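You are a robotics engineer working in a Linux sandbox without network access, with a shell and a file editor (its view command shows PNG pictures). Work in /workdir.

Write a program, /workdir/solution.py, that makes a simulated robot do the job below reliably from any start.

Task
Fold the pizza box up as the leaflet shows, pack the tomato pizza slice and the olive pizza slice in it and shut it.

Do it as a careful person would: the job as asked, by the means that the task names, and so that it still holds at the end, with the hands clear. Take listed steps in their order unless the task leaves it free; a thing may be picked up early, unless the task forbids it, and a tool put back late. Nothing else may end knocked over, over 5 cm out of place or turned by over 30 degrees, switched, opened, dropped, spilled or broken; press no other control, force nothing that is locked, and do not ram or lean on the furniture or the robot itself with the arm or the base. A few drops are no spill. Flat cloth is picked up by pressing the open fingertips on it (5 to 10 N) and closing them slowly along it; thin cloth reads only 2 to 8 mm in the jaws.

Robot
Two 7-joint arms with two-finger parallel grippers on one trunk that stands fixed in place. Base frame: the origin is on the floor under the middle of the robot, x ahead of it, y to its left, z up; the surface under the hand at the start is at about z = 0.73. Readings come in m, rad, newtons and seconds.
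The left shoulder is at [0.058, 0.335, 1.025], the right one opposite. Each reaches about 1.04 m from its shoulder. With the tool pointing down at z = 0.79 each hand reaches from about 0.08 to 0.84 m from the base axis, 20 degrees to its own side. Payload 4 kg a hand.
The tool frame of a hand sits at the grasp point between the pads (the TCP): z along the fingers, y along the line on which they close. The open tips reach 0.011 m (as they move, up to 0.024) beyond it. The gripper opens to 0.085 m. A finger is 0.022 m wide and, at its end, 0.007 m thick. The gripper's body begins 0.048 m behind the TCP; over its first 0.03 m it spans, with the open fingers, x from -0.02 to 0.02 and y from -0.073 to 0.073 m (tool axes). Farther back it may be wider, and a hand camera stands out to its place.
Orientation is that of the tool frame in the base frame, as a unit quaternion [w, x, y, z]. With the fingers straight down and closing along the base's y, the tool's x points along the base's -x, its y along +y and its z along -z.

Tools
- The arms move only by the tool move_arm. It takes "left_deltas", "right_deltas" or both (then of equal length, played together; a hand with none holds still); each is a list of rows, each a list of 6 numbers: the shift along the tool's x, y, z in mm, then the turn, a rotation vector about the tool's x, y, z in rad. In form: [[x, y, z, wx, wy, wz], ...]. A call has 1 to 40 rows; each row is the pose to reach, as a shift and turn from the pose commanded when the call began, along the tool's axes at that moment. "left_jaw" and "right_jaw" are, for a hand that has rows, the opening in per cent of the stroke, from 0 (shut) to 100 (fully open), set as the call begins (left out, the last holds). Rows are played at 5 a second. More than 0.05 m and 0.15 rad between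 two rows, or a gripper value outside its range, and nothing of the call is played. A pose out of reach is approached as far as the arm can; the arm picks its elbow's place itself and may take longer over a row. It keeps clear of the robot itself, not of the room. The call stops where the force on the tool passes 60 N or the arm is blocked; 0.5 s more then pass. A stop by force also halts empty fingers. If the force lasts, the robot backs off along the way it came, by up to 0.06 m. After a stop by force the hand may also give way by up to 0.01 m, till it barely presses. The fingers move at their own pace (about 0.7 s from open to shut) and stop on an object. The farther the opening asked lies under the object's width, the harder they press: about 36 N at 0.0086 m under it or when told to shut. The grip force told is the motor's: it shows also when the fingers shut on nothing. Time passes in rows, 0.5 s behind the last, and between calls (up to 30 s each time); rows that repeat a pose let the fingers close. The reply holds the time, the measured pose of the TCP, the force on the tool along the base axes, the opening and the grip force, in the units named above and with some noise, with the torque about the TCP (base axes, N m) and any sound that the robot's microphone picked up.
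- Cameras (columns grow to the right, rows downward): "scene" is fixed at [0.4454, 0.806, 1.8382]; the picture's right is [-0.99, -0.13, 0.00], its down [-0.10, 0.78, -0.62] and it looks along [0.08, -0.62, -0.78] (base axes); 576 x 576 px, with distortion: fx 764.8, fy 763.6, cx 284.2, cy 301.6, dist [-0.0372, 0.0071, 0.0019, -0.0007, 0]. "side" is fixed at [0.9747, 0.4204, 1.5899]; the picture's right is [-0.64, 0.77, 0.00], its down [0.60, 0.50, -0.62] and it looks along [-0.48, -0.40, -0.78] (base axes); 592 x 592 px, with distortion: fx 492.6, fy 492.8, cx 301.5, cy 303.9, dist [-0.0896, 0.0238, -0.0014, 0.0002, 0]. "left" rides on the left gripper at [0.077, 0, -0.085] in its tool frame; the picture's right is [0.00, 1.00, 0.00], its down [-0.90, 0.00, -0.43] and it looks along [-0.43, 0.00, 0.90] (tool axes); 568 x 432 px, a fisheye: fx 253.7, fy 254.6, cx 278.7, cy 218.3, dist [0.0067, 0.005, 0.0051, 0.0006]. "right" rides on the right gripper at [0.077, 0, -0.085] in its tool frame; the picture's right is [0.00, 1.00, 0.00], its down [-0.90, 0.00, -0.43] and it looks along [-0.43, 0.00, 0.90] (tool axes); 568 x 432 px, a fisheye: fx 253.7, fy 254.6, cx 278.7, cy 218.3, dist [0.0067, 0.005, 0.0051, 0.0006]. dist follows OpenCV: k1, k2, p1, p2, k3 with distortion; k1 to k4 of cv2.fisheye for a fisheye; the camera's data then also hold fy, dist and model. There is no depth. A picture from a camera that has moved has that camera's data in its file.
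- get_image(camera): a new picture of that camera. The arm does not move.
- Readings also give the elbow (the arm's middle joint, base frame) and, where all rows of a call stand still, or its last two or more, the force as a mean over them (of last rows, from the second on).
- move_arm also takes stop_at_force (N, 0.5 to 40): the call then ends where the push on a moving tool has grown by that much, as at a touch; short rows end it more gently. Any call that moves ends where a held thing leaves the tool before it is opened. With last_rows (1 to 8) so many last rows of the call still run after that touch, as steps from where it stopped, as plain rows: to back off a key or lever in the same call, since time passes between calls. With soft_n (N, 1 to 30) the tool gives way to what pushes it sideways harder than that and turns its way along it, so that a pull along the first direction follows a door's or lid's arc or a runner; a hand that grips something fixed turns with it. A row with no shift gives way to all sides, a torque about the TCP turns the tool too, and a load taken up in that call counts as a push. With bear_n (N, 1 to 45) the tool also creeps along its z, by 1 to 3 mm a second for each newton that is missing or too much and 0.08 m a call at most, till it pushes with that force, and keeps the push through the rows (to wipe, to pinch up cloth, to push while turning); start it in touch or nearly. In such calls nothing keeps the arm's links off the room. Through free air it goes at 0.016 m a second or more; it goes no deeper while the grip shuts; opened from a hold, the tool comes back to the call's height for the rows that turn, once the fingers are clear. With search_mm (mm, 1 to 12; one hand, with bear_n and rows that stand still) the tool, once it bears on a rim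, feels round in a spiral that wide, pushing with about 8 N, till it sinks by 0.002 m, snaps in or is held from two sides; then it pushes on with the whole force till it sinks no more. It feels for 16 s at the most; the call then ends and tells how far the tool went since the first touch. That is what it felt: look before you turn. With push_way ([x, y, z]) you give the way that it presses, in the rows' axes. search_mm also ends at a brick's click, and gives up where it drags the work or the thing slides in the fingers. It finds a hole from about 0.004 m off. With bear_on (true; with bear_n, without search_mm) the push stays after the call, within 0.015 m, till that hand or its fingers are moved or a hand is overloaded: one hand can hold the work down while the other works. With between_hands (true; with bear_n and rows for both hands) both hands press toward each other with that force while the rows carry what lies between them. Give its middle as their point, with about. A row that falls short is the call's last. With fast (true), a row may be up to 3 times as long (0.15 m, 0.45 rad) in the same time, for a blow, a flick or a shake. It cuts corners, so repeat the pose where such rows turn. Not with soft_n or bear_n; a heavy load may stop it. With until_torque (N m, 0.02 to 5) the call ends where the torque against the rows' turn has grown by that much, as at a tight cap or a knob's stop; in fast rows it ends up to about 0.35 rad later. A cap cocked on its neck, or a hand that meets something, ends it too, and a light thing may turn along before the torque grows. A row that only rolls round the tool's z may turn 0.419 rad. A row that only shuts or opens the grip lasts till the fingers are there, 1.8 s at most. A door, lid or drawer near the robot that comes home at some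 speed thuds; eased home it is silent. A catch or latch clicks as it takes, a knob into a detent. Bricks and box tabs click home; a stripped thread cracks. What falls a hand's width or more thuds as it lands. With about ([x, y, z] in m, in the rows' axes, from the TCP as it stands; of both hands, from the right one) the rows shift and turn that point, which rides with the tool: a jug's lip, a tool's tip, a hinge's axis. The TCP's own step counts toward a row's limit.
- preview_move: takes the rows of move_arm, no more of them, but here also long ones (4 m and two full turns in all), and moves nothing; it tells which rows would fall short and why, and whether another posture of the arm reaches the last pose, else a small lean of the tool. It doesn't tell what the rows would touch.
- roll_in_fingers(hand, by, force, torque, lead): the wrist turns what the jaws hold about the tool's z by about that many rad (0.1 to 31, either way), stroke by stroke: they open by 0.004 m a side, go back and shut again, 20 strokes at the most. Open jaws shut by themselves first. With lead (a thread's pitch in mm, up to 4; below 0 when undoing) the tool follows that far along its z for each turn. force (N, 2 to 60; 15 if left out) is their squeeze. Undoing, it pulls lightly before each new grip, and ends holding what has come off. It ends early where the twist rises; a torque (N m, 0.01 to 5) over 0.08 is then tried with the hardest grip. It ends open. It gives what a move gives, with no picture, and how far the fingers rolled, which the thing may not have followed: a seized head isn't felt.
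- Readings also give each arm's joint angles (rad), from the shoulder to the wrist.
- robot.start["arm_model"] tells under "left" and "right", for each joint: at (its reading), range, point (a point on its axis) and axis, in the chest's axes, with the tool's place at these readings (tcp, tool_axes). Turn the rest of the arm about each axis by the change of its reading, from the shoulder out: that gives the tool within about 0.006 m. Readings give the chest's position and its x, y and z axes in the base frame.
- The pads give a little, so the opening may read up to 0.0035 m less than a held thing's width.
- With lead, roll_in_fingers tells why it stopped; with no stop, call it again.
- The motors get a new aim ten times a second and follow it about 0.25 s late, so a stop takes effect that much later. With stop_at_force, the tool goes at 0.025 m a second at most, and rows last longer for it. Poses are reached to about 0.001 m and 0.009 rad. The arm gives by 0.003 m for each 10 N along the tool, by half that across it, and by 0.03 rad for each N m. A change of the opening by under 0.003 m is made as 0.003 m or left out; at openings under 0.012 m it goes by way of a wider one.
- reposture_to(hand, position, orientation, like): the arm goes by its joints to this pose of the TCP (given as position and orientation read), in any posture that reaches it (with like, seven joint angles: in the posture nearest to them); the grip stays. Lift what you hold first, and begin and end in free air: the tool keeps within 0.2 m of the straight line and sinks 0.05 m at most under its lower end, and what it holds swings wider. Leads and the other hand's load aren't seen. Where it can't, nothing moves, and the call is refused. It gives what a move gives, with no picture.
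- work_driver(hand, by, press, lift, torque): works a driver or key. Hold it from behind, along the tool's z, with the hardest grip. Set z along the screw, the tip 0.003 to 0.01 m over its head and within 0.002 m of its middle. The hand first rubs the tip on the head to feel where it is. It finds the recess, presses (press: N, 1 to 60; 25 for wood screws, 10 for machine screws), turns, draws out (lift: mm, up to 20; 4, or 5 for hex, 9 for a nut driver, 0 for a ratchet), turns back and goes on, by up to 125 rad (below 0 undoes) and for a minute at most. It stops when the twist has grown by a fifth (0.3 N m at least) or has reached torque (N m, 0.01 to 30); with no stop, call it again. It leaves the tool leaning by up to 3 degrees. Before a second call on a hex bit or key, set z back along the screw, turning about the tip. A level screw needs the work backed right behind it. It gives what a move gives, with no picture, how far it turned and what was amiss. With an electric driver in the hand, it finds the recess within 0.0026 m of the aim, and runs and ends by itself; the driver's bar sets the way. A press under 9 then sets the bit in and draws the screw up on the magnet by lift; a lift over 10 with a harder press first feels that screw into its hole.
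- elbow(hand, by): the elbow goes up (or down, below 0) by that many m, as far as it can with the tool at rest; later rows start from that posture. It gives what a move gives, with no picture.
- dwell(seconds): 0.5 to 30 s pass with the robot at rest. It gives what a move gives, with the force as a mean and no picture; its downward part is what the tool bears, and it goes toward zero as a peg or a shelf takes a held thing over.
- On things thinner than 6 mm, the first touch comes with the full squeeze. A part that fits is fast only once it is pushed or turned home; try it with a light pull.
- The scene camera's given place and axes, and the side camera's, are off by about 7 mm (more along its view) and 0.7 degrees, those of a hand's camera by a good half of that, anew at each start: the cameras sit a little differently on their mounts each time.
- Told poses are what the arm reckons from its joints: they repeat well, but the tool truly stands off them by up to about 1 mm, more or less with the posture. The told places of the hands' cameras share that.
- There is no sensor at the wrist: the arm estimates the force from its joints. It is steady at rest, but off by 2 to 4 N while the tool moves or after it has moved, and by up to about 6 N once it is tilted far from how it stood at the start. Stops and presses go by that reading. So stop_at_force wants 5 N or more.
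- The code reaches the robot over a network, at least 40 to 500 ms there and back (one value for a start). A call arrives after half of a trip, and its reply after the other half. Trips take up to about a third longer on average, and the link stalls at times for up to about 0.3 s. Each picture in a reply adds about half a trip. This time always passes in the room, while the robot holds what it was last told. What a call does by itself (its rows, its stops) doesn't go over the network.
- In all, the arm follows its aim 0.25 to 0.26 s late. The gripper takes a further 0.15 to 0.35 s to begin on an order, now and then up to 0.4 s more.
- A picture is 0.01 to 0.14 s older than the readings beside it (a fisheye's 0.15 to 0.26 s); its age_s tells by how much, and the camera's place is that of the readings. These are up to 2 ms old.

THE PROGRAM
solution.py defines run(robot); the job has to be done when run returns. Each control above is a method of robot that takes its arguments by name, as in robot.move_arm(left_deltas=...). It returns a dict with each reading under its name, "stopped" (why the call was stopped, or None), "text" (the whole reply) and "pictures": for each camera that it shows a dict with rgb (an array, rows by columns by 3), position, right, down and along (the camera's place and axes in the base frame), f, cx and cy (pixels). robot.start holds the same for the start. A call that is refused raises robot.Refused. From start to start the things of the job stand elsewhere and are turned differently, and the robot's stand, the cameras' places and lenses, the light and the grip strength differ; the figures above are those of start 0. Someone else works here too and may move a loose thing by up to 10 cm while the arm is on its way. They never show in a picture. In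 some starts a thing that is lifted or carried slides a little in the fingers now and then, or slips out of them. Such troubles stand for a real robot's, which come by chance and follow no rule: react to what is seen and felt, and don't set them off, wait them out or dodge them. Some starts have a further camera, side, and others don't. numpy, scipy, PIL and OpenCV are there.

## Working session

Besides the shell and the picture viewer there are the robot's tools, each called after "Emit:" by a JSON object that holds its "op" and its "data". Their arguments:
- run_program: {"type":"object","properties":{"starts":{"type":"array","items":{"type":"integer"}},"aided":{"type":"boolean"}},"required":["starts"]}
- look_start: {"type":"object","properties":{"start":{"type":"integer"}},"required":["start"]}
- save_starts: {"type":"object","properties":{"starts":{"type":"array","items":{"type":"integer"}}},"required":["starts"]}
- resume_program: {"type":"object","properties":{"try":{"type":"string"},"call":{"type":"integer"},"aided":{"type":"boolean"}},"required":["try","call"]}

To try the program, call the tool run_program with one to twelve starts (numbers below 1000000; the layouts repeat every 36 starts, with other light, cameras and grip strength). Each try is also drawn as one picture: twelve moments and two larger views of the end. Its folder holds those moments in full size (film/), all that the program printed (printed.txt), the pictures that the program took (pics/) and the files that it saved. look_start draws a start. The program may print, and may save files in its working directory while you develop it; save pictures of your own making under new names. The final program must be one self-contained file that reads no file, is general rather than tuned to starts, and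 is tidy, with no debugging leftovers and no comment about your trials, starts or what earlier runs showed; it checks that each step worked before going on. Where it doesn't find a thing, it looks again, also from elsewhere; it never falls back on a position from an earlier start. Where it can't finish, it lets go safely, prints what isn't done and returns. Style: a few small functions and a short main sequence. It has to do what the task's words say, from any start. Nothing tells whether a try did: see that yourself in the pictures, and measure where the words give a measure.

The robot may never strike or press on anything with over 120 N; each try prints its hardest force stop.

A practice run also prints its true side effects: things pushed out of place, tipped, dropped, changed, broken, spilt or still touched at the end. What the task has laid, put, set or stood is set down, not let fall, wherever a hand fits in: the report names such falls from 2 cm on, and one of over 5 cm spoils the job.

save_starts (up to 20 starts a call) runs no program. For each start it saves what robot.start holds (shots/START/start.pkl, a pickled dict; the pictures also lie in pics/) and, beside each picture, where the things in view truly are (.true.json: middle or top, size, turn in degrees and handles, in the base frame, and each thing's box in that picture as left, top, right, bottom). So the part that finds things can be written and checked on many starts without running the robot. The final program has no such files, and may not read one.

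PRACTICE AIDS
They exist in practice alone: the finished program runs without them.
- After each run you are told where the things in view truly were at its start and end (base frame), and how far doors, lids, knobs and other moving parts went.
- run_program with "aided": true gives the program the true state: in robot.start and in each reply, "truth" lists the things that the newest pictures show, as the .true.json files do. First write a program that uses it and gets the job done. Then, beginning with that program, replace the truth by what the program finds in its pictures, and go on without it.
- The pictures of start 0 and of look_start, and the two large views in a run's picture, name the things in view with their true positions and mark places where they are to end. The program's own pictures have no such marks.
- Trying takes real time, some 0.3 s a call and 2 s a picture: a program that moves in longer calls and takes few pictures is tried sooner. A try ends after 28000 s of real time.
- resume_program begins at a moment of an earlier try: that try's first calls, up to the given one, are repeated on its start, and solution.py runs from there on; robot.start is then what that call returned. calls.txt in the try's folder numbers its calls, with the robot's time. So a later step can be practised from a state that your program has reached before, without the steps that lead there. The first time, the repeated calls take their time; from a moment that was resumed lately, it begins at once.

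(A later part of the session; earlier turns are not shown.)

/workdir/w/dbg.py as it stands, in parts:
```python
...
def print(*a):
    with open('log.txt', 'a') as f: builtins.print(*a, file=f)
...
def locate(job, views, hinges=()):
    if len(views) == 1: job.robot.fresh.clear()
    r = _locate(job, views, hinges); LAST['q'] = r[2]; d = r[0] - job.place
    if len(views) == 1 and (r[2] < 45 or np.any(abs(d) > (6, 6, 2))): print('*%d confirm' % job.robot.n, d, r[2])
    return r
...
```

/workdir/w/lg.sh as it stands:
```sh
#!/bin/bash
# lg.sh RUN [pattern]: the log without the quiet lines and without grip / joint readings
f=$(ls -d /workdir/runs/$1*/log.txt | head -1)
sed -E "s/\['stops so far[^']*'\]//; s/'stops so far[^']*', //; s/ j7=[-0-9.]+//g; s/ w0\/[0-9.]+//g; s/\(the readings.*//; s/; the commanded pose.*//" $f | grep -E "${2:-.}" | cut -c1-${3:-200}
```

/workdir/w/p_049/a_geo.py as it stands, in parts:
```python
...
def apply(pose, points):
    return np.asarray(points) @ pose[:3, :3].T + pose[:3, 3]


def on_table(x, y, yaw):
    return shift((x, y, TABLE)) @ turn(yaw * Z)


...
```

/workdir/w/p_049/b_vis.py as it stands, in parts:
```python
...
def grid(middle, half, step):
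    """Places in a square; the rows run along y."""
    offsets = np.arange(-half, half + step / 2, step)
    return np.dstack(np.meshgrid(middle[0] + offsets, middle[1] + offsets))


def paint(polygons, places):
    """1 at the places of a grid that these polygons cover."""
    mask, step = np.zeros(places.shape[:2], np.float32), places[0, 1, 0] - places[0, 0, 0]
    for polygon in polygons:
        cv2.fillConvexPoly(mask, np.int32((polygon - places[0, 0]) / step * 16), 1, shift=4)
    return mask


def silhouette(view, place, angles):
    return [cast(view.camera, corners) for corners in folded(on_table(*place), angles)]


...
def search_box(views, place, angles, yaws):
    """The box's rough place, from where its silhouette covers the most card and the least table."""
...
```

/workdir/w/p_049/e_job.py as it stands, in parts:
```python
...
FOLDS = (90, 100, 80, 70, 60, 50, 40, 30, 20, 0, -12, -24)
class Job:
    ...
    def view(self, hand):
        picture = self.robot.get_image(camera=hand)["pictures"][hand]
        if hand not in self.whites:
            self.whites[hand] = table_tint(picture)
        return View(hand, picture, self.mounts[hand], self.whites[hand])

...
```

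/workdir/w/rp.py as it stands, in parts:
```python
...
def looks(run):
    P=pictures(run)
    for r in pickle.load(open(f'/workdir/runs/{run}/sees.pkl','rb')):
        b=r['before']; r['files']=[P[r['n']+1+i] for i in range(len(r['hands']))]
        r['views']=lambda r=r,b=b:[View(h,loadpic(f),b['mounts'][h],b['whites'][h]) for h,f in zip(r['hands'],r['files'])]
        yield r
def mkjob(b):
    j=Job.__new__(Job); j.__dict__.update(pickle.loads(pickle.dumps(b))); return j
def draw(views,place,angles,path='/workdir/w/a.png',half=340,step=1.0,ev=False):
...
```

```bash
cd /workdir; cat p/f_steps.py
```

```text
# ---------------------------------------------------------------- moving the box

def near(place, goal):
    return np.all(abs(np.r_[place[:2] - goal[:2], wrap(place[2] - goal[2])]) < (9, 14, 4))


def drag(job, goal):
    """Slide the flat blank under two fingers so that its middle nears `goal`; the fingers slip, so go farther."""
    middle = apply(job.box, 85 * Y)
    way = 1.2 * np.r_[goal[:2] - middle[:2], wrap(goal[2] - job.place[2])]
    way /= max(1, np.linalg.norm(way[:2]) / 170, abs(way[2]) / 45)
    apart = min(205, 100 / max(abs(sin(job.place[2])), 0.1))

    def fingers(share, z):
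        moved = shift(middle + share * np.r_[way[:2], 0]) @ turn(share * way[2] * Z)
        return {hand: finger(apply(moved, (0, side * apart, z)), 0, 12 * side) for hand, side in zip(HANDS, (1, -1))}
    job.arms.travel(fingers(0, 60), gap=0)
    job.arms.move(fingers(0, 10), 120)
    job.arms.move(fingers(0, -5), 40, pushing=True)
    stroke = [fingers(share, -5) for share in np.linspace(0.2, 1, 5)]
    job.arms.move({hand: [poses[hand] for poses in stroke] for hand in HANDS}, 50, pushing=True)


def board_on_blank(job):
    """The pose of the board, x along the gap between its slices, if it lies on the blank."""
    if len(job.slices) == 2:
        first, second = (piece.place for piece in job.slices)
        across = second - first
        board = on_table(*(first + second)[:2] / 2, wrap(np.degrees(np.arctan2(-across[0], across[1])), 215, 180))
        places = grid(board[:2, 3], 150, 3)
        under = paint([apply(board, np.sign(SLICE) * 88)[:, :2]], places)
        card = paint([corners[:, :2] for corners in folded(job.box, {})], places)
        if 75 < np.linalg.norm(across[:2]) < 100 and (under * card).any():
            return board


def pull_from_under(job, board):
    """Hold the board down between its slices, at the end farther from the blank, and draw the blank away."""
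    middle = apply(job.box, 85 * Y)
    end = 50 * np.sign((board[:3, 3] - middle) @ board[:3, 0])

    def fingers(on_board, on_card, away=0):
        return {"left": board @ finger((end, 0, on_board), 0), "right": finger(middle + (0, -away, on_card), 0, -12)}
    job.arms.travel(fingers(80, 60), gap=0)
    job.arms.move(fingers(30, 12), 100)
    job.arms.move(fingers(10, -7), 30, pushing=True)
    job.arms.move(fingers(10, -7, 120), 40, pushing=True)


def lay_out(job):
    """Bring the blank square in front of the robot, clear of the table's edge and of the board."""
    goal = np.array([max(job.edge + 175, 355), min(job.board - 260, -50), 180])
    for _ in range(14):
        if near(job.place, goal):
            return
        if (board := board_on_blank(job)) is not None:
            pull_from_under(job, board)
        elif abs(wrap(job.place[2] - 180)) < 50:
            drag(job, goal - (0, 85, 0))
        else:
            room = np.array([job.edge + 205, goal[1] - 200, 180])
            there = np.linalg.norm(apply(job.box, 85 * Y)[:2] - room[:2]) < 60
            drag(job, room if there else np.r_[room[:2], job.place[2]])
        job.look()
    raise Trouble("the blank does not slide into place")


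def carry(job, margin):
    """Slide the tray by its front wall to beside the board, `margin` from the table's edge."""
    arms, goal = job.arms, np.array([max(job.edge, 195) + margin, min(job.board - 135, -10), 180])
    for _ in range(3):
        if near(job.place, goal):
            return
        arms.travel({"left": job.at((0, -92.3, 100), gap=40)}, gap=40)
        arms.move({"left": job.at((0, -92.3, 20), gap=40)}, 100)
        arms.move({"left": job.at((0, -92.3, 20), gap=6)}, gap=0, rest=6, pushing=True)
        if 4 < arms.gap("left") < 9:
            job.place = goal
            arms.move({"left": job.at((0, -92.3, 20), gap=6)}, 80, 17, pushing=True)
        arms.grip("left", 30)
        job.look()
    raise Trouble("the tray does not slide into place")


# ---------------------------------------------------------------- folding

class Flap:
    """An upright finger that works on a flap; its inner tip goes to places (outward, up) from the hinge."""

    def __init__(self, job, hand, hinge, outward, length, camera):
        self.job, self.hand, self.hinge, self.outward = job, hand, np.array([*hinge, 0.0]), outward
        self.length, self.camera = length, camera
        self.lean = job.stretch(hinge) if hand == "left" and outward[0] else 0

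    def pose(self, out, up):
        return self.job.at(self.hinge + (out + 11) * self.outward + (up - 7 * sin(self.lean)) * Z, self.camera, self.lean)

    def go(self, places, speed=50):
        """Returns by how much the card holds the finger back at the last place."""
        arms, path = self.job.arms, [self.pose(*place) for place in places]
        arms.move({self.hand: path}, speed, pushing=True)
        return (arms.felt(self.hand) - path[-1])[:3, 3] @ self.job.box[:3, :3] @ self.outward

    def seat(self, up):
        """Set the finger on the table and push it 9 mm into the flap's edge, wherever that is felt."""
        self.go([(self.length + 7, up), (self.length + 7, 6)], 100)
        places = [(self.length + 7, -3)]
        for _ in range(3):
            off = self.go(places + [(self.length - 9, -3)], 40) - 9
            if not 1.3 < abs(off) < 6.5:
                return
            self.hinge, places = self.hinge + off * self.outward, []

    def rise(self, *angles):
        return self.go([(self.length * cos(a) - 9, 0.95 * self.length * sin(a) - 0.5) for a in angles])

    def loosen(self):
        """Take the flat flap's edge up by friction, and seat the finger at it anew."""
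        for _ in range(4):
            self.seat(25)
            if self.rise(1, 2, 3.5, 5, 7.5, 10, 13, 16, 19, 22) > 3:
                return self.seat(20)
        raise Trouble("the edge does not come up")

    def fold(self, angle, top):
        """Take the flap from its present angle over to `top`, since it springs back by some 60 degrees."""
        if angle < 20:
            self.loosen()
            if self.rise(2, 4, 7, 11, 15, 19, 23) < 3:
                raise Trouble("the edge has slipped")
        else:
            self.go([(self.length + 7, 60), (self.length + 7, 4)], 100)
            self.rise(11, 17, 23)
        self.rise(28, 34, 40)
        radius = 0.8 * self.length
        arc = [(radius * cos(a) + sin(a), 0.75 + radius * sin(a) - cos(a)) for a in np.linspace(110, top, 4)]
        self.go([(1, 0.61 * self.length), *arc])
        self.job.arms.wait(10)
        self.go([*arc[-2::-1], (20, radius), (24, 75)], 60)


def fold_side(job, side):
    worker, holder, s = ("left", "right", 1) if side == "near" else ("right", "left", -1)
    flap = Flap(job, worker, (91 * s, -40), s * X, 51.5, 90 + 90 * s)
    job.hold(holder, (-25 * s, -40 + 30 * s), 45 * s, worker, flap.pose(58, 110), flap.camera)
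    flap.fold(job.angles[f"{side} side"], 154)
    job.angles.update({f"{side} back ear": -12, f"{side} front ear": -12})


def fold_ear(job, side, end):
    """Sweep an ear round to the inside. The finger must not lean over it, or its lower corner digs into the creases."""
    s, t = 1 if side == "near" else -1, 1 if end == "back" else -1
    path = np.array([(128, 134), (75, 134), (48, 120), (42, 90), (48, 66), (59, 59), (40, 58), (14, 58)]) * (s, t)
    lean = min(job.stretch(spot) for spot in path)
    if t < 0:
        worker, holding = "left", ("right", (0, 50), 30)
    elif s > 0 and not lean:
        worker, holding = "left", ("right", (-30, 195), 30)
    else:
        worker, holding, lean = "right", ("left", (0, -55), -35), 40 * (s > 0)
    poses = [job.at((*spot, 16), lean=lean) for spot in path]
    job.hold(*holding, worker, shift(85 * Z) @ poses[0])
    job.arms.move({worker: poses[0]}, 80)
    job.arms.move({worker: poses[1:6] + poses[5:6] * 9 + poses[6:]}, 50, pushing=True)


def straighten_sides(job):
    """Sweeping the ears has pushed the sides outward; push them upright again."""
    for s in (1, -1):
        places = ((125, 100), (125, 30), (101, 30), (125, 30), (125, 100))
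        poses = [job.at((s * x, -50, z), lean=job.stretch((s * 125, -50))) for x, z in places]
        job.arms.move({"left": poses[:2]})
        job.arms.move({"left": poses[2:3] * 3}, 40, pushing=True)
        job.arms.move({"left": poses[3:]})


def raise_front(job):
    """Lift the front's three panels by their edge, stand the wall against the ears and crease its top."""
    inner = Flap(job, "left", (0, -149), -Y, 53.5, 90)
    job.hold("right", (0, 50), 30, "left", job.at((125, -50, 110)))
    straighten_sides(job)
    job.arms.travel({"left": inner.pose(60, 120)})
    if job.angles["front wall"] < 20:
        inner.loosen()
    else:
        inner.go([(60, 100), (60, 4)], 100)
    front = Flap(job, "left", inner.hinge[:2] + (0, 54.4), -Y, 107.9, 90)
    front.rise(1, 2, 3.5, 5.5, 7.5, 10, 13, 16, 20, 24, 28, 33, 38, 44)
    arc = [(r * cos(a), r * sin(a)) for r, a in ((98, 54), (96, 72), (92, 88))]
    arc += [(3.6 + 43 * cos(a), 52 + 43 * sin(a)) for a in (135, 150, 165, 180)] + [(-36, 42)]
    front.go(arc)
    job.arms.wait(8)
    front.go([*arc[-2::-1], (75, 80), (80, 120)], 70)
    job.angles.update({"front wall": 50, "wall top": 58, "inner wall": 8})


def lock_front(job):
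    """Roll the inner wall over the ears between open jaws, hold its foot at the slots and press the tabs home."""
    arms, clicks = job.arms, job.arms.clicks

    def jaws(out, up, lean=0, gap=32):
        """The outer finger's tip lies `out` before the front wall's hinge."""
        return job.at((-55, -94.6 - out + gap / 2 * cos(lean), up + gap / 2 * sin(lean)), lean=-lean, gap=gap)
    job.hold("right", (0, 50), 30, "left", jaws(110, 110, 50), camera=0)
    arc = [jaws(80 * cos(a) + 28, 80 * sin(a) - 33, 50) for a in (45, 55, 65, 75, 85, 97, 107)]
    arms.move({"left": [jaws(105, 26, 50), arc[0]]}, 100, gap=32)
    arms.move({"left": arc}, 40, pushing=True)
    for p in ((3, 43, 35), (3, 43, 20), (2.5, 42, 0), (2.5, 30), (2, 18), (2, 6)):
        arms.move({"left": jaws(*p)}, 30, 15, pushing=True)
    arms.move({"left": jaws(2, 6, 0, 18)}, 10, gap=18, rest=2, pushing=True)
    arms.move({"left": jaws(0.75, 8, 0, 6)}, 10, gap=0, rest=6, pushing=True)
    arms.lift(["right"], 85)
    arms.move({"right": [job.at((60, -92, z), 0, 18) for z in (85, 58)]}, 100)
    arms.bear("right", 45)
    arms.grip("left", 8, 8)
    arms.wait(2)
    arms.lift(["right"], 75)
    arms.move({"right": job.at((60, 0, 120), 0, 18)})
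    arms.grip("left", 85)
    arms.move({"left": jaws(22, 25, 0, 85)}, 100)
    if arms.clicks == clicks:
        raise Trouble("the tabs have not clicked")
    job.angles.update({"wall top": 90, "inner wall": 90})


def fold_flap(job, top):
    flap = Flap(job, "right", (0, 328.2), Y, 44.5, 270)
    job.hold("left", (0, 195), -45, "right", flap.pose(52, 110))
    flap.fold(job.angles["flap"], top)


def lid_arc(angle):
    """Where the flap's hinge is when back wall and lid swing up together."""
    return BACK_HINGE * Y + 234 * (cos(angle) * Y + sin(angle) * Z)


def pinch(job, hand, pose):
    job.arms.move({hand: pose}, gap=0, rest=6, pushing=True)
    if not 0.8 < job.arms.gap(hand) < 4:
        raise Trouble("the flap is not in the jaws")


def raise_back(job):
    """Stand the back wall and lid up by the flap, then lay them back to fold the wings against the table."""
    arms = job.arms
    carry(job, 165)
    if job.angles["flap"] < 60:
        fold_flap(job, 140)
        job.look(["flap"])
    job.hold("left", (0, -5), -25, "right", job.at(lid_arc(0) + 100 * Z, gap=56))
    swing = [job.at(lid_arc(a) + 10 * Z, gap=1.5) for a in (0, 5, 10, 20, 30, 40, 50, 60, 70, 80, 88)]
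    arms.move({"right": swing[0]}, 100, gap=56)
    pinch(job, "right", swing[0])
    arms.move({"right": swing + swing[-1:] * 8}, 100, pushing=True)
    held = arms.gap("right") > 0.8
    if held:
        arms.move({"right": swing[::-1]}, 100, pushing=True)
    arms.grip("right", 85)
    job.angles.update({"lid": 3, "flap": 40})
    if not held:
        raise Trouble("the lid has slipped")


def fold_wing(job, side):
    carry(job, 165 if side == "near" else 115)
    worker, holder, spot, lean, s = ("left", "right", (-25, 280), 40, 1) if side == "near" else \
        ("right", "left", (0, 210), -45, -1)
    flap = Flap(job, worker, (87.3 * s, 225 if side == "near" else 245), s * X, 43.7, 180)
    job.hold(holder, spot, lean, worker, flap.pose(51, 110))
    flap.fold(job.angles[f"{side} wing"], 160)


# ---------------------------------------------------------------- packing and shutting

SLOTS = (53, -22)


def in_tray(job, piece):
    """The slice's Y in the tray, or None if it does not lie wholly inside."""
    corners = apply(np.linalg.inv(job.box) @ on_table(*piece.place), SLICE)
    return corners[:, 1].mean() if np.all(abs(corners[:, :2]) < (86, 91)) else None


def slices_seen(job, spot, height=190, yaw=0):
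    """The slices around a spot of the table, seen from above by the left hand: the Ys of the packed, and the loose."""
    job.arms.lift(["left"], 100)
    job.arms.travel({"left": overhead("left", apply(on_table(*spot, yaw), -55 * X)[:2], height, yaw)}, gap=0)
    seen = find_slices(job.view("left"), spot, 230)
    return [in_tray(job, piece) for piece in seen if in_tray(job, piece) is not None], \
        [piece for piece in seen if in_tray(job, piece) is None]


def pick(job, piece):
    """Look at the slice once more from close by, feel for what it lies on and take it gently by its sides."""
    arms = job.arms

    def over(z, gap):
        return on_table(*piece.place[:2], wrap(piece.place[2], 215, 180)) @ finger((0, 0, z), 0, gap=gap)
    for _ in range(3):
        aimed = piece.place
        loose = slices_seen(job, aimed[:2], 110, wrap(aimed[2], 215, 180))[1]
        if not loose:
            raise Trouble("the slice is not seen")
        piece = max(loose, key=lambda other: other.redness)
        if np.linalg.norm(piece.place[:2] - aimed[:2]) < 15:
            break
    arms.travel({"left": over(100, 70)}, gap=70)
    arms.move({"left": over(36, 70)}, 100)
    arms.move({"left": over(-3, 70)}, 20, stop_at_force=7)
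    floor = (arms.felt("left") - over(0, 70))[2, 3]
    if floor > 19:
        raise Trouble("a finger has met the slice")
    arms.move({"left": over(floor + 3, 50)}, 40)
    arms.grip("left", 48, 6)
    arms.lift(["left"], 70, 70)


def put(job, y):
    arms = job.arms
    arms.travel({"left": job.at((0, y, 68), gap=50)}, speed=120)
    if arms.reading["left_grasp_force"] < 0.7:
        arms.grip("left", 44)
        if arms.reading["left_grasp_force"] < 0.7:
            raise Trouble("the slice is not in the jaws")
    arms.move({"left": job.at((0, y, 5), gap=50)}, 25, pushing=True, stop_at_force=8)
    arms.grip("left", 58)
    arms.lift(["left"], 80, 100)


def pack(job):
    """Put the slices in the tray, the redder one first, until both are seen lying there."""
    x, y = job.place[:2]
    spots = [(x + 90, job.board + 100), (x + 20, y + 130), (x + 190, job.board + 170), (x + 20, job.board + 200)]
    for _ in range(6):
        packed = slices_seen(job, (x, y))[0]
        if len(packed) == 2:
            return
        for spot in spots:
            loose = slices_seen(job, spot)[1]
            if len(loose) >= 2 - len(packed):
                break
        if not loose:
            break
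        pick(job, max(loose, key=lambda piece: piece.redness))
        put(job, max(SLOTS, key=lambda slot: abs(slot - packed[0])) if packed else SLOTS[0])
    raise Trouble("a slice is not in the tray")


def astride(job, y, z, lean):
    """The right hand's open jaws behind the box: the lower tip lies at (y, z), the upper one bears on the lid."""
    return job.at((0, y - 40 * cos(lean), z + 40 * sin(lean)), lean=lean, gap=80)


def lift_lid(job):
    """Swing the lid half way up by its flap with the left hand and hand it over to the right one's finger."""
    arms = job.arms

    def on_flap(angle, off=18):
        tilt = max(100 + 0.6 * angle, 90 - job.stretch((0, 330)))
        return job.at(lid_arc(angle) + off * (cos(tilt) * Y + sin(tilt) * Z), lean=90 - tilt, gap=1.5)
    flap = job.angles["flap"]
    edge = shift(job.box[:3, :3] @ (46 * (cos(flap) * Y + sin(flap) * Z))) @ on_flap(0, 0)
    arms.travel({"right": job.at((0, 410, 220), lean=12)})
    arms.travel({"left": edge @ shift(-60 * Z)}, gap=36)
    arms.move({"left": [edge @ shift(10 * Z), on_flap(0)]}, 60, pushing=True)
    pinch(job, "left", on_flap(0))
    arms.move({"left": [on_flap(a) for a in (5, 10, 20, 30, 40, 48, 55)]}, 100, pushing=True)
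    if arms.gap("left") < 0.8:
        raise Trouble("the lid has slipped")
    arms.travel({"right": astride(job, 345, 90, 30)}, gap=80)
    arms.move({"right": [astride(job, *step) for step in ((290, 45, 48), (235, 24, 62), (209, 22, 62))]},
              120, pushing=True)
    arms.grip("left", 50, 3)
    arms.move({"left": on_flap(55, 80)})


def shut(job):
    """Fold the lid over against a finger at the front, tuck the flap in and press the lid home."""
    arms, job.clearance = job.arms, 320
    lift_lid(job)
    arms.travel({"left": job.at((0, -150, 190), lean=-55)}, gap=0)
    arms.move({"left": [job.at((0, y, 38), lean=-60) for y in (-185, -99)]}, 100, pushing=True)
    folding = ((150, 34, 62), (110, 40, 62), (95.6, 42, 58), (95.6, 42, 42), (95.6, 42, 27))
    arms.move({"right": [astride(job, *step) for step in folding]}, 50, 20, pushing=True)
    tucking = [job.at((0, y, z), lean=-70) for y, z in ((-130, 45), (-130, 112), (-105, 92), (-93, 82), (-79, 76),
                                                       (-86.5, 63), (-125, 72))]
    arms.move({"left": tucking[:2]}, 100, pushing=True)
    arms.move({"left": tucking[2:5]}, 35, pushing=True)
    arms.move({"left": tucking[5], "right": astride(job, 95.6, 42, 17)}, 10, 7, pushing=True)
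    arms.move({"left": tucking[6]}, 60, pushing=True)
    arms.move({"right": astride(job, 95.6, 42, 6)}, 20, 7, pushing=True)
    arms.wait(5)
    arms.move({"right": [astride(job, 99, 45, 7), astride(job, 100, 100, 7)]}, 40)
    job.angles.update({"back wall": 90, "lid": 90})


# ---------------------------------------------------------------- the job

Step = namedtuple("Step", "name action wanted")
STEPS = [
    Step("laying out the blank", lay_out, {}),
    *(Step(f"the {side} side", partial(fold_side, side=side), {f"{side} side": 72}) for side in ("near", "far")),
    *(Step(f"the {side} {end} ear", partial(fold_ear, side=side, end=end), {f"{side} {end} ear": 62})
      for side, end in (("near", "front"), ("far", "front"), ("near", "back"), ("far", "back"))),
    Step("the front wall", raise_front, {"front wall": 28}),
    Step("the inner wall", lock_front, {"front wall": 80}),
    Step("the back wall", raise_back, {"flap": 0}),
    *(Step(f"the {side} wing", partial(fold_wing, side=side), {f"{side} wing": 82}) for side in ("near", "far")),
    Step("the flap", partial(fold_flap, top=118), {"flap": 55}),
    Step("packing the slices", pack, {}),
    Step("shutting the lid", shut, {"lid": 84, "back wall": 75}),
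]


def attempt(job, step):
    """Do a step and look whether its hinges stand as wanted; three tries."""
    for _ in range(3):
        try:
            step.action(job)
            worked = True
        except Trouble as trouble:
            print(f"{step.name}: {trouble}")
            job.arms.let_go()
            worked = False
        if step.wanted or not worked:
            job.look(step.wanted)
        if worked and all(job.angles[name] >= least for name, least in step.wanted.items()):
            return
    raise Trouble(f"{step.name} did not work")


def run(robot):
    job = Job(robot)
    try:
        survey(job)
        for step in STEPS:
            attempt(job, step)
    except (Trouble, robot.Refused) as trouble:
        print(f"Not done: {trouble}")
```

```bash
cd /workdir; cat p/b_vis.py p/c_vis.py; cat w/ed.py; ls w runs | head -150
```

```text
# ---------------------------------------------------------------- seeing

CARD_TINT = 0.42  # by how much log(red / blue) of the card lies above that of the table


def table_tint(picture):
    """The tint that is frequent in the picture together with the tint of card."""
    rgb = cv2.GaussianBlur(picture["rgb"].astype(np.float32), (0, 0), 1.5)
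    rgb = rgb[rgb.min(2) > 30]
    counts, bins = np.histogram(np.log(rgb[:, 0] / rgb[:, 2]), np.arange(-0.3, 1.3, 0.02))
    counts, apart = np.convolve(counts, [1, 2, 3, 2, 1], "same"), round(CARD_TINT / 0.02)
    return bins[np.argmax(counts[:-apart] * counts[apart:].astype(float))] + 0.01


class View:
    """A picture of a hand's camera. `tint` is 0 on the table and 1 on card."""

    def __init__(self, hand, picture, mount, white):
        self.hand, self.picture, self.white = hand, picture, white
        self.told = shift(1000 * np.array(picture["position"]))
        self.told[:3, :3] = Rotation.from_matrix(
            np.column_stack([picture[axis] for axis in ("right", "down", "along")])).as_matrix()
        self.camera = self.mounted(mount)
        self.rgb = cv2.GaussianBlur(picture["rgb"].astype(np.float32), (0, 0), 0.7) + 1
        down, across = np.indices(self.rgb.shape[:2])
        down, across = (down - picture["cy"]) / picture["f"], abs(across - picture["cx"]) / picture["f"]
        self.rgb[(down > 0.27) | (down > 0.07) & (across < 0.16)] = np.nan
        self.tint = np.minimum((np.log(self.rgb[..., 0] / self.rgb[..., 2]) - white) / CARD_TINT, 1)
        self.tint[~(self.rgb.max(2) > 22)] = np.nan

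    def mounted(self, mount):
        return self.told @ shift(mount[:3]) @ turn(mount[3:])

    def sample(self, image, xy, z=TABLE):
        """The image's values at a two-dimensional array of places on a level plane."""
        rays = apply(np.linalg.inv(self.camera), np.dstack([xy, np.full(xy.shape[:2], z)]))
        radius = np.hypot(rays[..., 0], rays[..., 1]) + 1e-9
        angle = np.arctan2(radius, rays[..., 2])
        scale = angle * np.polyval([*self.picture["dist"][::-1], 1], angle ** 2) / radius
        u = self.picture["f"] * scale * rays[..., 0] + self.picture["cx"]
        v = self.picture["fy"] * scale * rays[..., 1] + self.picture["cy"]
        u[angle > 1.15] = -9
        return cv2.remap(image, np.float32(u), np.float32(v), cv2.INTER_LINEAR, borderValue=[np.nan] * 4)

    def evidence(self, xy):
        """+1 where card is seen, -1 where the table is, 0 where neither."""
        return np.nan_to_num(np.clip(4 * self.sample(self.tint, xy) - 2, -1, 1))


def cast(camera, points):
    """Where the rays from a camera through these points meet the table."""
    eye = camera[:3, 3]
    return eye[:2] + (points[:, :2] - eye[:2]) * (eye[2] - TABLE) / np.maximum(eye[2] - points[:, 2:], 10)


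def grid(middle, half, step):
    """Places in a square; the rows run along y."""
    offsets = np.arange(-half, half + step / 2, step)
    return np.dstack(np.meshgrid(middle[0] + offsets, middle[1] + offsets))


def paint(polygons, places):
    """1 at the places of a grid that these polygons cover."""
    mask, step = np.zeros(places.shape[:2], np.float32), places[0, 1, 0] - places[0, 0, 0]
    for polygon in polygons:
        cv2.fillConvexPoly(mask, np.int32((polygon - places[0, 0]) / step * 16), 1, shift=4)
    return mask


def silhouette(view, place, angles):
    return [cast(view.camera, corners) for corners in folded(on_table(*place), angles)]


def best_match(evidence, places, templates):
    """The score and the (x, y, yaw) at which one of the templates, given by yaw, fits best."""
    best = (-np.inf, None)
    for yaw, template in templates:
        scores = cv2.filter2D(evidence, -1, template, borderType=cv2.BORDER_CONSTANT)
        index = np.unravel_index(scores.argmax(), scores.shape)
        if scores[index] > best[0]:
            best = (scores[index], np.array([*places[index], yaw]))
    return best


def search_box(views, place, angles, yaws):
    """The box's rough place, from where its silhouette covers the most card and the least table."""
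    places = grid(place[:2], 600, 5)
    evidence = np.float32(sum(view.evidence(places) for view in views))

    def template(yaw):
        mask = sum(paint(silhouette(view, (*place[:2], yaw), angles), grid(place[:2], 400, 5)) for view in views)
        return 1.5 * mask - 0.5 * cv2.dilate(mask, np.ones((7, 7)))
    return best_match(evidence, places, ((yaw, template(yaw)) for yaw in yaws))[1]


def search_angle(views, place, angles, name, candidates):
    """The angle of one hinge that explains the views best; the first candidate wins a tie."""
    places = grid(apply(on_table(*place), 85 * Y), 400, 2.5)
    evidence = [view.evidence(places) for view in views]
    scores = np.array([sum((paint(silhouette(view, place, {**angles, name: angle}), places) * seen).sum()
                           for view, seen in zip(views, evidence)) for angle in candidates])
    return candidates[np.argmax(scores > scores.max() - 15)]


def rim():
    """Points along the edges of all panels: each lies a share of the way between two corners."""
    rows, first = [], 0
    for panel in PANELS.values():
        for i, corner in enumerate(panel.outline):
            j = (i + 1) % len(panel.outline)
            count = int(np.linalg.norm(panel.outline[j] - corner) / 7)
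            rows += [(first + i, first + j, (k + 1) / (count + 1)) for k in range(count)]
        first += len(panel.outline)
    start, end, share = np.array(rows).T
    return start.astype(int), end.astype(int), share[:, None]


def rim_points(corners, which=slice(None), table=rim()):
    start, end, share = (column[which] for column in table)
    corners = np.vstack(corners)
    along = corners[end] - corners[start]
    return corners[start] + share * along, along


def find_edges(view, place, angles, reach):
    """Where the card's edge is seen within `reach` of the silhouette.

    Returns the indices of the rim points, their outward normals and the edge in the camera's frame."""
    corners = folded(on_table(*place), angles)
    points, along = rim_points(corners)
    flat = cast(view.camera, points)
    normal = (cast(view.camera, points + along / 100) - flat)[:, ::-1] * (1, -1)
    normal /= np.linalg.norm(normal, axis=1, keepdims=True) + 1e-9
    places = grid(np.mean(flat, axis=0), 500, 2)
    mask = paint(silhouette(view, place, angles), places)

    def covered(distance):
        cells = np.rint((flat + distance * normal - places[0, 0]) / 2).astype(int).clip(0, len(mask) - 1)
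        return mask[cells[:, 1], cells[:, 0]] > 0
    normal[covered(5)] *= -1
    which = np.flatnonzero(covered(-5) & ~covered(5) & ~covered(9))
    offsets = np.arange(-reach - 4, reach + 4.1, 0.5)
    profile = view.sample(view.tint, flat[which, None] + offsets[:, None] * normal[which, None])
    means = np.lib.stride_tricks.sliding_window_view(profile, 8, axis=1).mean(2)
    inner, outer = means[:, :-9], means[:, 9:]
    drop = np.where((inner > 0.5) & (outer < 0.5), inner - outer, 0)
    weight = np.clip(drop - 0.8 * drop.max(1, keepdims=True), 0, None) + 1e-9
    offset = weight @ offsets[8:-8] / weight.sum(1)
    good = (drop.max(1) > 0.4) & (abs(offset) < reach - 1)
    edge = np.c_[flat[which] + offset[:, None] * normal[which], np.full(len(which), TABLE)]
    return which[good], normal[which[good]], apply(np.linalg.inv(view.camera), edge[good])


def fit_box(views, place, angles, reaches=(24, 16, 10, 6), mounts=None):
    """Fit the box's place and bent hinges, and the cameras' `mounts` if given, to the card's edges.

    Returns the place, the angles, the mounts and how many points of the rim agree with the fit."""
    names = [name for name in angles if angles[name]]
    first = np.r_[place, 0, [angles[name] for name in names], [0.0] * (12 if mounts else 0)]
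    leeway = np.r_[99, 99, 99, 1, [10] * len(names), [4, 4, 6, 0.5, 0.5, 0.5] * (2 if mounts else 0)]

    def unpack(values):
        return values[:3], {**angles, **dict(zip(names, values[4:]))}, \
            mounts and dict(zip(HANDS, values[-12:].reshape(2, 6)))

    def misses(values, edges):
        place, angles, mounts = unpack(values)
        corners, rows = folded(on_table(*place), angles), []
        for view, (which, normal, edge) in zip(views, edges):
            camera = view.mounted(mounts[view.hand]) if mounts else view.camera
            gap = cast(camera, apply(camera, edge)) - cast(camera, rim_points(corners, which)[0])
            rows.append((gap * normal).sum(1) - values[3])
        return np.concatenate(rows)

    def cost(values, edges, scale):
        miss = misses(values, edges) / scale
        return np.r_[(values - first) / leeway, scale * np.sign(miss) * np.sqrt(np.log1p(miss ** 2))]

    values = first
    for reach in reaches:
        edges = [find_edges(view, *unpack(values)[:2], reach) for view in views]
        values = least_squares(cost, values, args=(edges, reach / 5), x_scale=np.minimum(leeway, 4), max_nfev=20).x
        for view in views if mounts else ():
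            view.camera = view.mounted(unpack(values)[2][view.hand])
    return *unpack(values), abs(misses(values, edges))


Slice = namedtuple("Slice", "place redness")
SLICE = np.array([(-62.5, -27, 0), (62.5, -27, 0), (62.5, 27, 0), (-62.5, 27, 0)])


def slice_mask(place, places, margin=0):
    return paint([apply(on_table(*place), SLICE + margin * np.sign(SLICE))[:, :2]], places)


def slice_templates(yaws, step):
    """For each yaw, weights that give the mean over a slice less the mean around it."""
    for yaw in yaws:
        inner, outer = (slice_mask((0, 0, yaw), grid((0, 0), 84, step), margin) for margin in (-step / 2, 8))
        yield yaw, inner / inner.sum() - (outer - inner) / (outer - inner).sum()


def find_slices(view, middle, half):
    """The slices in a square of the table, told by their toppings' speckles, which are no straight edges."""
    places, found = grid(middle, half, 3), []
    rgb = view.sample(view.rgb, places, TABLE + 22)
    warm = np.uint8((rgb[..., 0] > 1.3 * np.exp(view.white) * rgb[..., 2]) & (places[..., 1] < BENCH_END))
    warm = cv2.erode(cv2.morphologyEx(warm, cv2.MORPH_CLOSE, np.ones((7, 7))), np.ones((7, 7)))
    green = rgb[..., 1] / np.nanpercentile(view.rgb[..., 1], 95)
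    texture = np.sqrt(np.nan_to_num(cv2.cornerMinEigenVal(np.float32(np.nan_to_num(green)), 5)).clip(0))
    speckle = np.clip(texture / 0.04 - 0.5, 0, 1) * warm
    for _ in range(2):
        score, place = best_match(speckle, places, slice_templates(range(0, 180, 9), 3))
        if score > 0.35:
            found.append(measure_slice(view, place))
            speckle[slice_mask(found[-1].place, places, 12) > 0] = 0
    return found


def measure_slice(view, place):
    """Fit a rectangle to the slice's warm colour."""
    places = grid(place[:2], 100, 1)
    rgb = view.sample(view.rgb, places, TABLE + 24)
    warmth = np.nan_to_num(rgb[..., 0] - np.exp(view.white) * rgb[..., 2])
    warmth = cv2.morphologyEx(warmth, cv2.MORPH_CLOSE, cv2.getStructuringElement(cv2.MORPH_ELLIPSE, (17, 17)))
    for spread in (16, 3):
        level = np.median(warmth[slice_mask(place, places, -8) > 0]) + 1
        evidence = np.clip(warmth / level - 0.6, 0, 0.3) * slice_mask(place, places, 24)
        place = best_match(evidence, places, slice_templates(place[2] + np.linspace(-spread, spread, 7), 1))[1]
    topping = np.nansum(rgb[slice_mask(place, places, -12) > 0], axis=0) + 1
    return Slice(place, topping[0] / topping[1])


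def table_edge(views, y):
    """The x of the last long step from dark to bright in front of the robot."""
    places = grid((300, y), 400, 2)[:, 125:245]
    light = np.log(np.vstack([view.sample(view.rgb, places)[..., 0] for view in views]))
    rise = np.ma.median(np.ma.masked_invalid(light[:, 5:] - light[:, :-5]), axis=0).filled(0)
    steps = np.flatnonzero(rise > 0.1)
    if not len(steps):
        raise Trouble("the table's edge is not seen")
    return places[0, steps[-1], 0]


def sub(f,a,b,n=1):
    f='/workdir/'+f; s=open(f).read(); assert s.count(a)>=1,(f,a); open(f,'w').write(s.replace(a,b) if n==0 else s.replace(a,b,n))
def between(f,a,b,new):
    f='/workdir/'+f; s=open(f).read(); i=s.index(a); j=s.index(b,i+1) if b else len(s); open(f,'w').write(s[:i]+new+s[j:])
runs:
003_start0
004_start0
005_start4
006_start4
007_start4
008_start4
009_start4
010_start4
011_start4
012_start4
013_start4
014_start4
015_start4
016_start4
017_start4
018_start4
019_start4
020_start4
021_start4
022_start4
023_start4
024_start4
025_start4
026_start4
027_start4
028_start4
029_start4
030_start4
031_start4
032_start4
033_start4
034_start4
035_start4
036_start4
037_start4
038_start4
039_start4
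040_start4
041_start101
041_start125
041_start46
041_start55
041_start63
041_start64
041_start68
041_start89
042_start55
042_start63
042_start64
042_start89
043_start40
043_start55
043_start64
043_start89
044_start40
044_start55
044_start64
044_start89
045_start40
046_start40
047_start40
048_start55
048_start63
048_start64
048_start89
049_start39
049_start55
049_start63
049_start64
050_start39
051_start39
052_start39
052_start40
052_start55
052_start64
053_start39
054_start64

w:
a.png
b.png
chk.py
core.py
cstat.py
dbg.py
dry.py
e1.py
e2.py
e3.py
e4.py
e5.py
e6.py
e7.py
e8.py
ed.py
ev.py
kin.py
lay.py
leaf.py
lg.sh
lib.py
m_scene_0.png
m_scene_1.png
m_scene_2.png
m_side_0.png
m_side_1.png
m_side_2.png
mk.py
mont.py
off.py
ov.py
p_049
q.py
rp.py
sl.py
st.py
summ.py
t1.py
tv.py
tv2.py
tv3.py
tv4.py
tv5.py
tv6.py
tv7.py
x.py
```

```bash
cd /workdir; cat w/rp.py; cat w/ev.py; w/lg.sh 052_start39 | sed -n '/#STEP the flap/,/#STEP pack/p'
```

```text
"""replay of recorded looks: from rp import *; for rec in looks('048_start89'): ..."""
import sys,time,glob,pickle; sys.path.insert(0,'/workdir/w')
from lay import truth,loadpic
for _f in sorted(glob.glob('/workdir/p/*.py')): exec(compile(open(_f).read(),_f,'exec'))
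np.set_printoptions(precision=1,suppress=True,linewidth=200)
abbr = lambda n: ''.join(w[0] if i < len(n.split()) - 1 else w[:4] for i, w in enumerate(n.split()))
def pictures(run):
    d=f'/workdir/runs/{run}'
    calls=[int(l.split()[0]) for l in open(d+'/calls.txt') if 'get_image' in l]
    fs=sorted((f for f in glob.glob(d+'/pics/*.png') if '/000_' not in f),key=lambda f:int(f.split('/')[-1].split('_')[0]))
    return dict(zip(calls[::-1],fs[::-1]))
def looks(run):
    P=pictures(run)
    for r in pickle.load(open(f'/workdir/runs/{run}/sees.pkl','rb')):
        b=r['before']; r['files']=[P[r['n']+1+i] for i in range(len(r['hands']))]
        r['views']=lambda r=r,b=b:[View(h,loadpic(f),b['mounts'][h],b['whites'][h]) for h,f in zip(r['hands'],r['files'])]
        yield r
def mkjob(b):
    j=Job.__new__(Job); j.__dict__.update(pickle.loads(pickle.dumps(b))); return j
def draw(views,place,angles,path='/workdir/w/a.png',half=340,step=1.0,ev=False):
    out=[]
    for v in views:
        pl=grid(apply(on_table(*place),85*Y),half,step); im=np.nan_to_num(v.sample(v.rgb,pl)); im=np.clip(im*220/np.percentile(im,97),0,255)
        if ev: im=np.dstack([v.evidence(pl)*100+128]*3)
        im=np.ascontiguousarray(im.astype(np.uint8)[:,:,::-1])
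        for poly in silhouette(v,place,angles): cv2.polylines(im,[np.int32((poly-pl[0,0])/step*16)],True,(0,0,255),1,cv2.LINE_AA,4)
        w,n,e=find_edges(v,place,angles,5)
        for q in apply(v.camera,e): cv2.circle(im,tuple(np.int32((q[:2]-pl[0,0])/step)),1,(255,0,0),-1)
        out.append(im[::-1][:,int(half*0.3/step):-int(half*0.3/step)])
    if path: cv2.imwrite(path,np.hstack(out))
    return np.hstack(out)
"""ev.py runs...: replay all looks with the present vision code"""
import sys; sys.path.insert(0,'/workdir/w')
from rp import *
from multiprocessing import Pool
def one(run):
    out=[]; E=[]
    for r in looks(run):
        if r['truth'] is None: continue
        j=mkjob(r['before']); T=r['angles']
        for n in j.angles:
            if n.endswith(' ear') and (j.angles[n]==0) and (j.angles[n.split()[0]+' side']>50 or n.split()[0]+' side' in r['hinges']): j.angles[n]=-12
        if 'lid' in r['hinges']: j.angles.update({'lid':90,'back wall':90})
        p,a,seen=j.locate(r['views'](),r['hinges']); e=np.r_[p[:2]-r['truth'][:2],wrap(p[2]-r['truth'][2])]; E.append(e)
        bad=[f'{abbr(n)} {a[n]:.0f}/{T[n]:.0f}' for n in r['hinges'] if T[n] is not None and abs(a[n]-T[n])>10]
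        if bad or abs(e).max()>2.2: out.append(f"  {run} {r['n']} {e} {seen} {bad}")
    return out,np.array(E)
if __name__=='__main__':
    R=Pool(2).map(one,sys.argv[1:]); 
    for o,e in R: print('\n'.join(o))
    E=np.vstack([e for o,e in R]); np.set_printoptions(precision=2); print(len(E),'mean',E.mean(0),'rms',np.sqrt((E**2).mean(0)))
#STEP the flap call 235 t498
 236 t504 hold.travel l F[-1, 1, 0] r F[-1, 1, 2]  
 238 t506 fold_flap.hold l F[2, 0, 0]  
 239 t508 hold.bear l F[-3, 10, 30]  
 240 t510 fold.go r F[-2, 1, 2]  
 241 t511 rise.go r F[-1, 0, -1] flap=51 
 242 t512 rise.go r F[-2, -1, -2] flap=62 
 243 t515 fold.go r F[-1, -1, 1] flap=122 
 244 t525 fold.wait l F[-2, 8, 30]  
 245 t529 fold.go r F[0, 0, 0] flap=65 
 246 t531 look.lift l F[1, 0, 1] r F[0, 1, -2]  
 247 t534 look.travel l F[2, 0, -1] r F[0, 1, 1]  
-249 see lr [344.2 -12.2 179.2] err [2.4 1.1 0. ] 527 flap 9/65 
 250 t539 hold.travel l F[0, 2, 0] r F[0, 2, 1]  
 252 t541 fold_flap.hold l F[0, 0, 1]  
 253 t543 hold.bear l F[-3, 9, 31]  
 254 t545 seat.go r F[-1, 2, 0]  
 255 t546 seat.go r F[0, -3, 5]  
 256 t549 rise.go r F[-2, 2, 0]  
 257 t550 seat.go r F[-1, 0, 1]  
 258 t552 seat.go r F[-2, -2, 6]  
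 259 t554 rise.go r F[0, 1, -2]  
 260 t556 seat.go r F[-2, 0, 0]  
 261 t557 seat.go r F[-1, -4, 6]  
 262 t560 rise.go r F[-1, 0, -1]  
 263 t561 seat.go r F[-1, 2, -1]  
 264 t562 seat.go r F[0, -3, 5]  
 265 t565 rise.go r F[-1, 0, -1]  
the flap: the edge does not come up
 266 t566 look.lift l F[2, 0, 0] r F[1, 1, -1]  
 267 t569 look.travel l F[1, 0, 1] r F[-2, 1, -1]  
*269 see lr [345.2 -14.4 179.2] err [2.9 0.2 0.1] 551 flap 63/65 
 270 t575 hold.travel l F[0, 0, 2] r F[1, 0, 0]  
 272 t577 fold_flap.hold l F[1, 1, 1]  
 273 t578 hold.bear l F[-3, 11, 30] box[343, -16, 731, 179, 0] 
 274 t580 fold.go r F[1, 1, 1]  
 275 t582 rise.go r F[0, 0, 0]  
 276 t584 rise.go r F[1, 0, -1]  
 277 t586 fold.go r F[0, -2, 0] flap=121 
 278 t597 fold.wait l F[-2, 10, 30]  
 279 t599 fold.go r F[-1, 2, 0] flap=65 
 280 t600 look.lift l F[2, 0, 1] r F[-1, 1, 0]  
 281 t604 look.travel l F[2, 1, 0] r F[-1, 0, 0]  
*283 see lr [345.6 -15.5 179. ] err [ 2.9  0.1 -0. ] 560 flap 63/65 
#STEP packing the slices call 283 t604
```

```bash
cd /workdir; w/lg.sh 052_start55 | sed -n '/#STEP the near wing/,/#STEP the far wing/p'
```

```text
#STEP the near wing call 194 t458
 195 t463 hold.travel l F[0, -2, 0] r F[-1, 0, 2]  
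 197 t466 fold_wing.hold r F[-2, 0, 1] flap=35 
 198 t468 hold.bear r F[-4, 0, 29] lid=0 
 199 t470 seat.go l F[0, -2, -1]  
 200 t472 seat.go l F[-10, 0, 3]  
 201 t473 seat.go l F[-9, 2, 4]  
 202 t476 rise.go l F[-2, -1, 0]  
 203 t477 seat.go l F[-2, -1, 1]  
 204 t479 seat.go l F[-11, 2, 2]  
 205 t482 rise.go l F[1, 0, 0]  
 206 t483 seat.go l F[-1, 0, 0]  
 207 t485 seat.go l F[-10, 0, 4]  
 208 t488 rise.go l F[0, -2, -2]  
 209 t490 seat.go l F[0, -1, 2]  
 210 t491 seat.go l F[-9, 1, 3]  
 211 t494 rise.go l F[-1, 0, 0] box[360, -122, 731, 180, 0] 
the near wing: the edge does not come up
 212 t496 look.lift l F[0, -2, -1] r F[-2, 0, -1]  
 213 t499 look.travel l F[0, -3, -1] r F[-1, 1, 1]  
-215 see lr [ 361.2 -121.8  179.7] err [1.4 0.6 0.1] 510 nwing -1/0 
 216 t505 hold.travel l F[-1, 1, 1] r F[-2, -1, 2]  
 218 t508 fold_wing.hold r F[-1, 0, 2]  
 219 t510 hold.bear r F[-3, 0, 28]  
 220 t512 seat.go l F[0, 1, 1]  
 221 t514 seat.go l F[-12, 3, 6]  
 222 t515 seat.go l F[-11, 2, 7]  
 223 t518 rise.go l F[-8, 0, -2] nwing=16 
 224 t520 seat.go l F[-1, -2, -1] nwing=1 
 225 t521 seat.go l F[-9, 0, 4] box[363, -122, 731, 179, 0] 
 226 t524 rise.go l F[-8, -1, -1] nwing=19 
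 227 t525 rise.go l F[-9, -1, 4] nwing=38 
 228 t528 fold.go l F[-3, -2, 4] nwing=157 
 229 t539 fold.wait l F[-3, -1, 4]  
 230 t542 fold.go l F[-1, -2, 0] nwing=94 
 231 t543 look.lift l F[1, -1, 0] r F[-3, 0, -1]  
 232 t546 look.travel l F[-1, -2, 0] r F[0, 1, 1]  
-234 see lr [ 365.1 -121.2  179.2] err [ 1.1  0.8 -0.2] 490 nwing 94/94 
#STEP the far wing call 234 t546
```

```bash
cd /workdir; cat > w/x.py <<'E'
import sys; sys.path.insert(0,'/workdir/w')
from rp import *
for r in looks('052_start39'):
    if r['n']==247:
        j=mkjob(r['before']); V=r['views'](); print(j.angles, r['angles'])
        for place in (j.place, search_box(V,j.place,j.angles,j.place[2]+np.arange(-40,41,4))):
            places = grid(apply(on_table(*place), 85 * Y), 400, 2.5)
            evidence = [view.evidence(places) for view in V]
            print(place,[(a,[int((paint(silhouette(view, place, {**j.angles, 'flap': a}), places) * seen).sum()) for view, seen in zip(V, evidence)]) for a in FOLDS])
        p,a,s=j.locate(V,['flap']); print(p,a,s)
        A=draw(V,p,a,None); B=draw(V,p,{**a,'flap':65},None,ev=True); cv2.imwrite('w/a.png',np.vstack([A,B]))
E
python3 w/x.py
```

```text
{'base': 0, 'front wall': np.float64(89.53599157790339), 'wall top': 90, 'inner wall': 90, 'back wall': 0, 'lid': 3, 'flap': np.float64(29.274585603734387), 'near side': np.float64(88.25491417803556), 'near wing': np.float64(93.06758076606205), 'near back ear': np.float64(89.40767697079657), 'near front ear': np.float64(82.6410918866314), 'far side': np.float64(88.66907838784007), 'far wing': np.float64(95.73972685044407), 'far back ear': np.float64(91.44397257347424), 'far front ear': np.float64(82.9247393457333)} {'base': None, 'front wall': 89.5, 'wall top': 91.4, 'inner wall': 87.8, 'back wall': -0.0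, 'lid': 1.2, 'flap': 65.3, 'near side': 89.4, 'near wing': 91.8, 'near back ear': 83.5, 'near front ear': 89.6, 'far side': 89.4, 'far wing': 93.1, 'far back ear': 80.9, 'far front ear': 89.6}
[343.8 -12.3 179.3] [(90, [16191, 16273]), (100, [15956, 16015]), (80, [15990, 16515]), (70, [15834, 16740]), (60, [15779, 16828]), (50, [15815, 16694]), (40, [15941, 16599]), (30, [16116, 16566]), (20, [16208, 16566]), (0, [15618, 16695]), (-12, [15213, 16788]), (-24, [14800, 16604])]
[343.8 -12.3 179.3] [(90, [16191, 16273]), (100, [15956, 16015]), (80, [15990, 16515]), (70, [15834, 16740]), (60, [15779, 16828]), (50, [15815, 16694]), (40, [15941, 16599]), (30, [16116, 16566]), (20, [16208, 16566]), (0, [15618, 16695]), (-12, [15213, 16788]), (-24, [14800, 16604])]
[344.2 -12.2 179.2] {'base': 0, 'front wall': np.float64(92.97411503819924), 'wall top': np.float64(91.67706776287505), 'inner wall': np.float64(93.11871092567841), 'back wall': 0, 'lid': np.float64(4.56135556412028), 'flap': np.float64(9.13083964127669), 'near side': np.float64(88.32295535959555), 'near wing': np.float64(94.59858681955234), 'near back ear': np.float64(90.9875754282421), 'near front ear': np.float64(87.01663639725166), 'far side': np.float64(91.3211567762847), 'far wing': np.float64(95.78857042427738), 'far back ear': np.float64(95.75901816685187), 'far front ear': np.float64(86.75268228608483)} 527
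```

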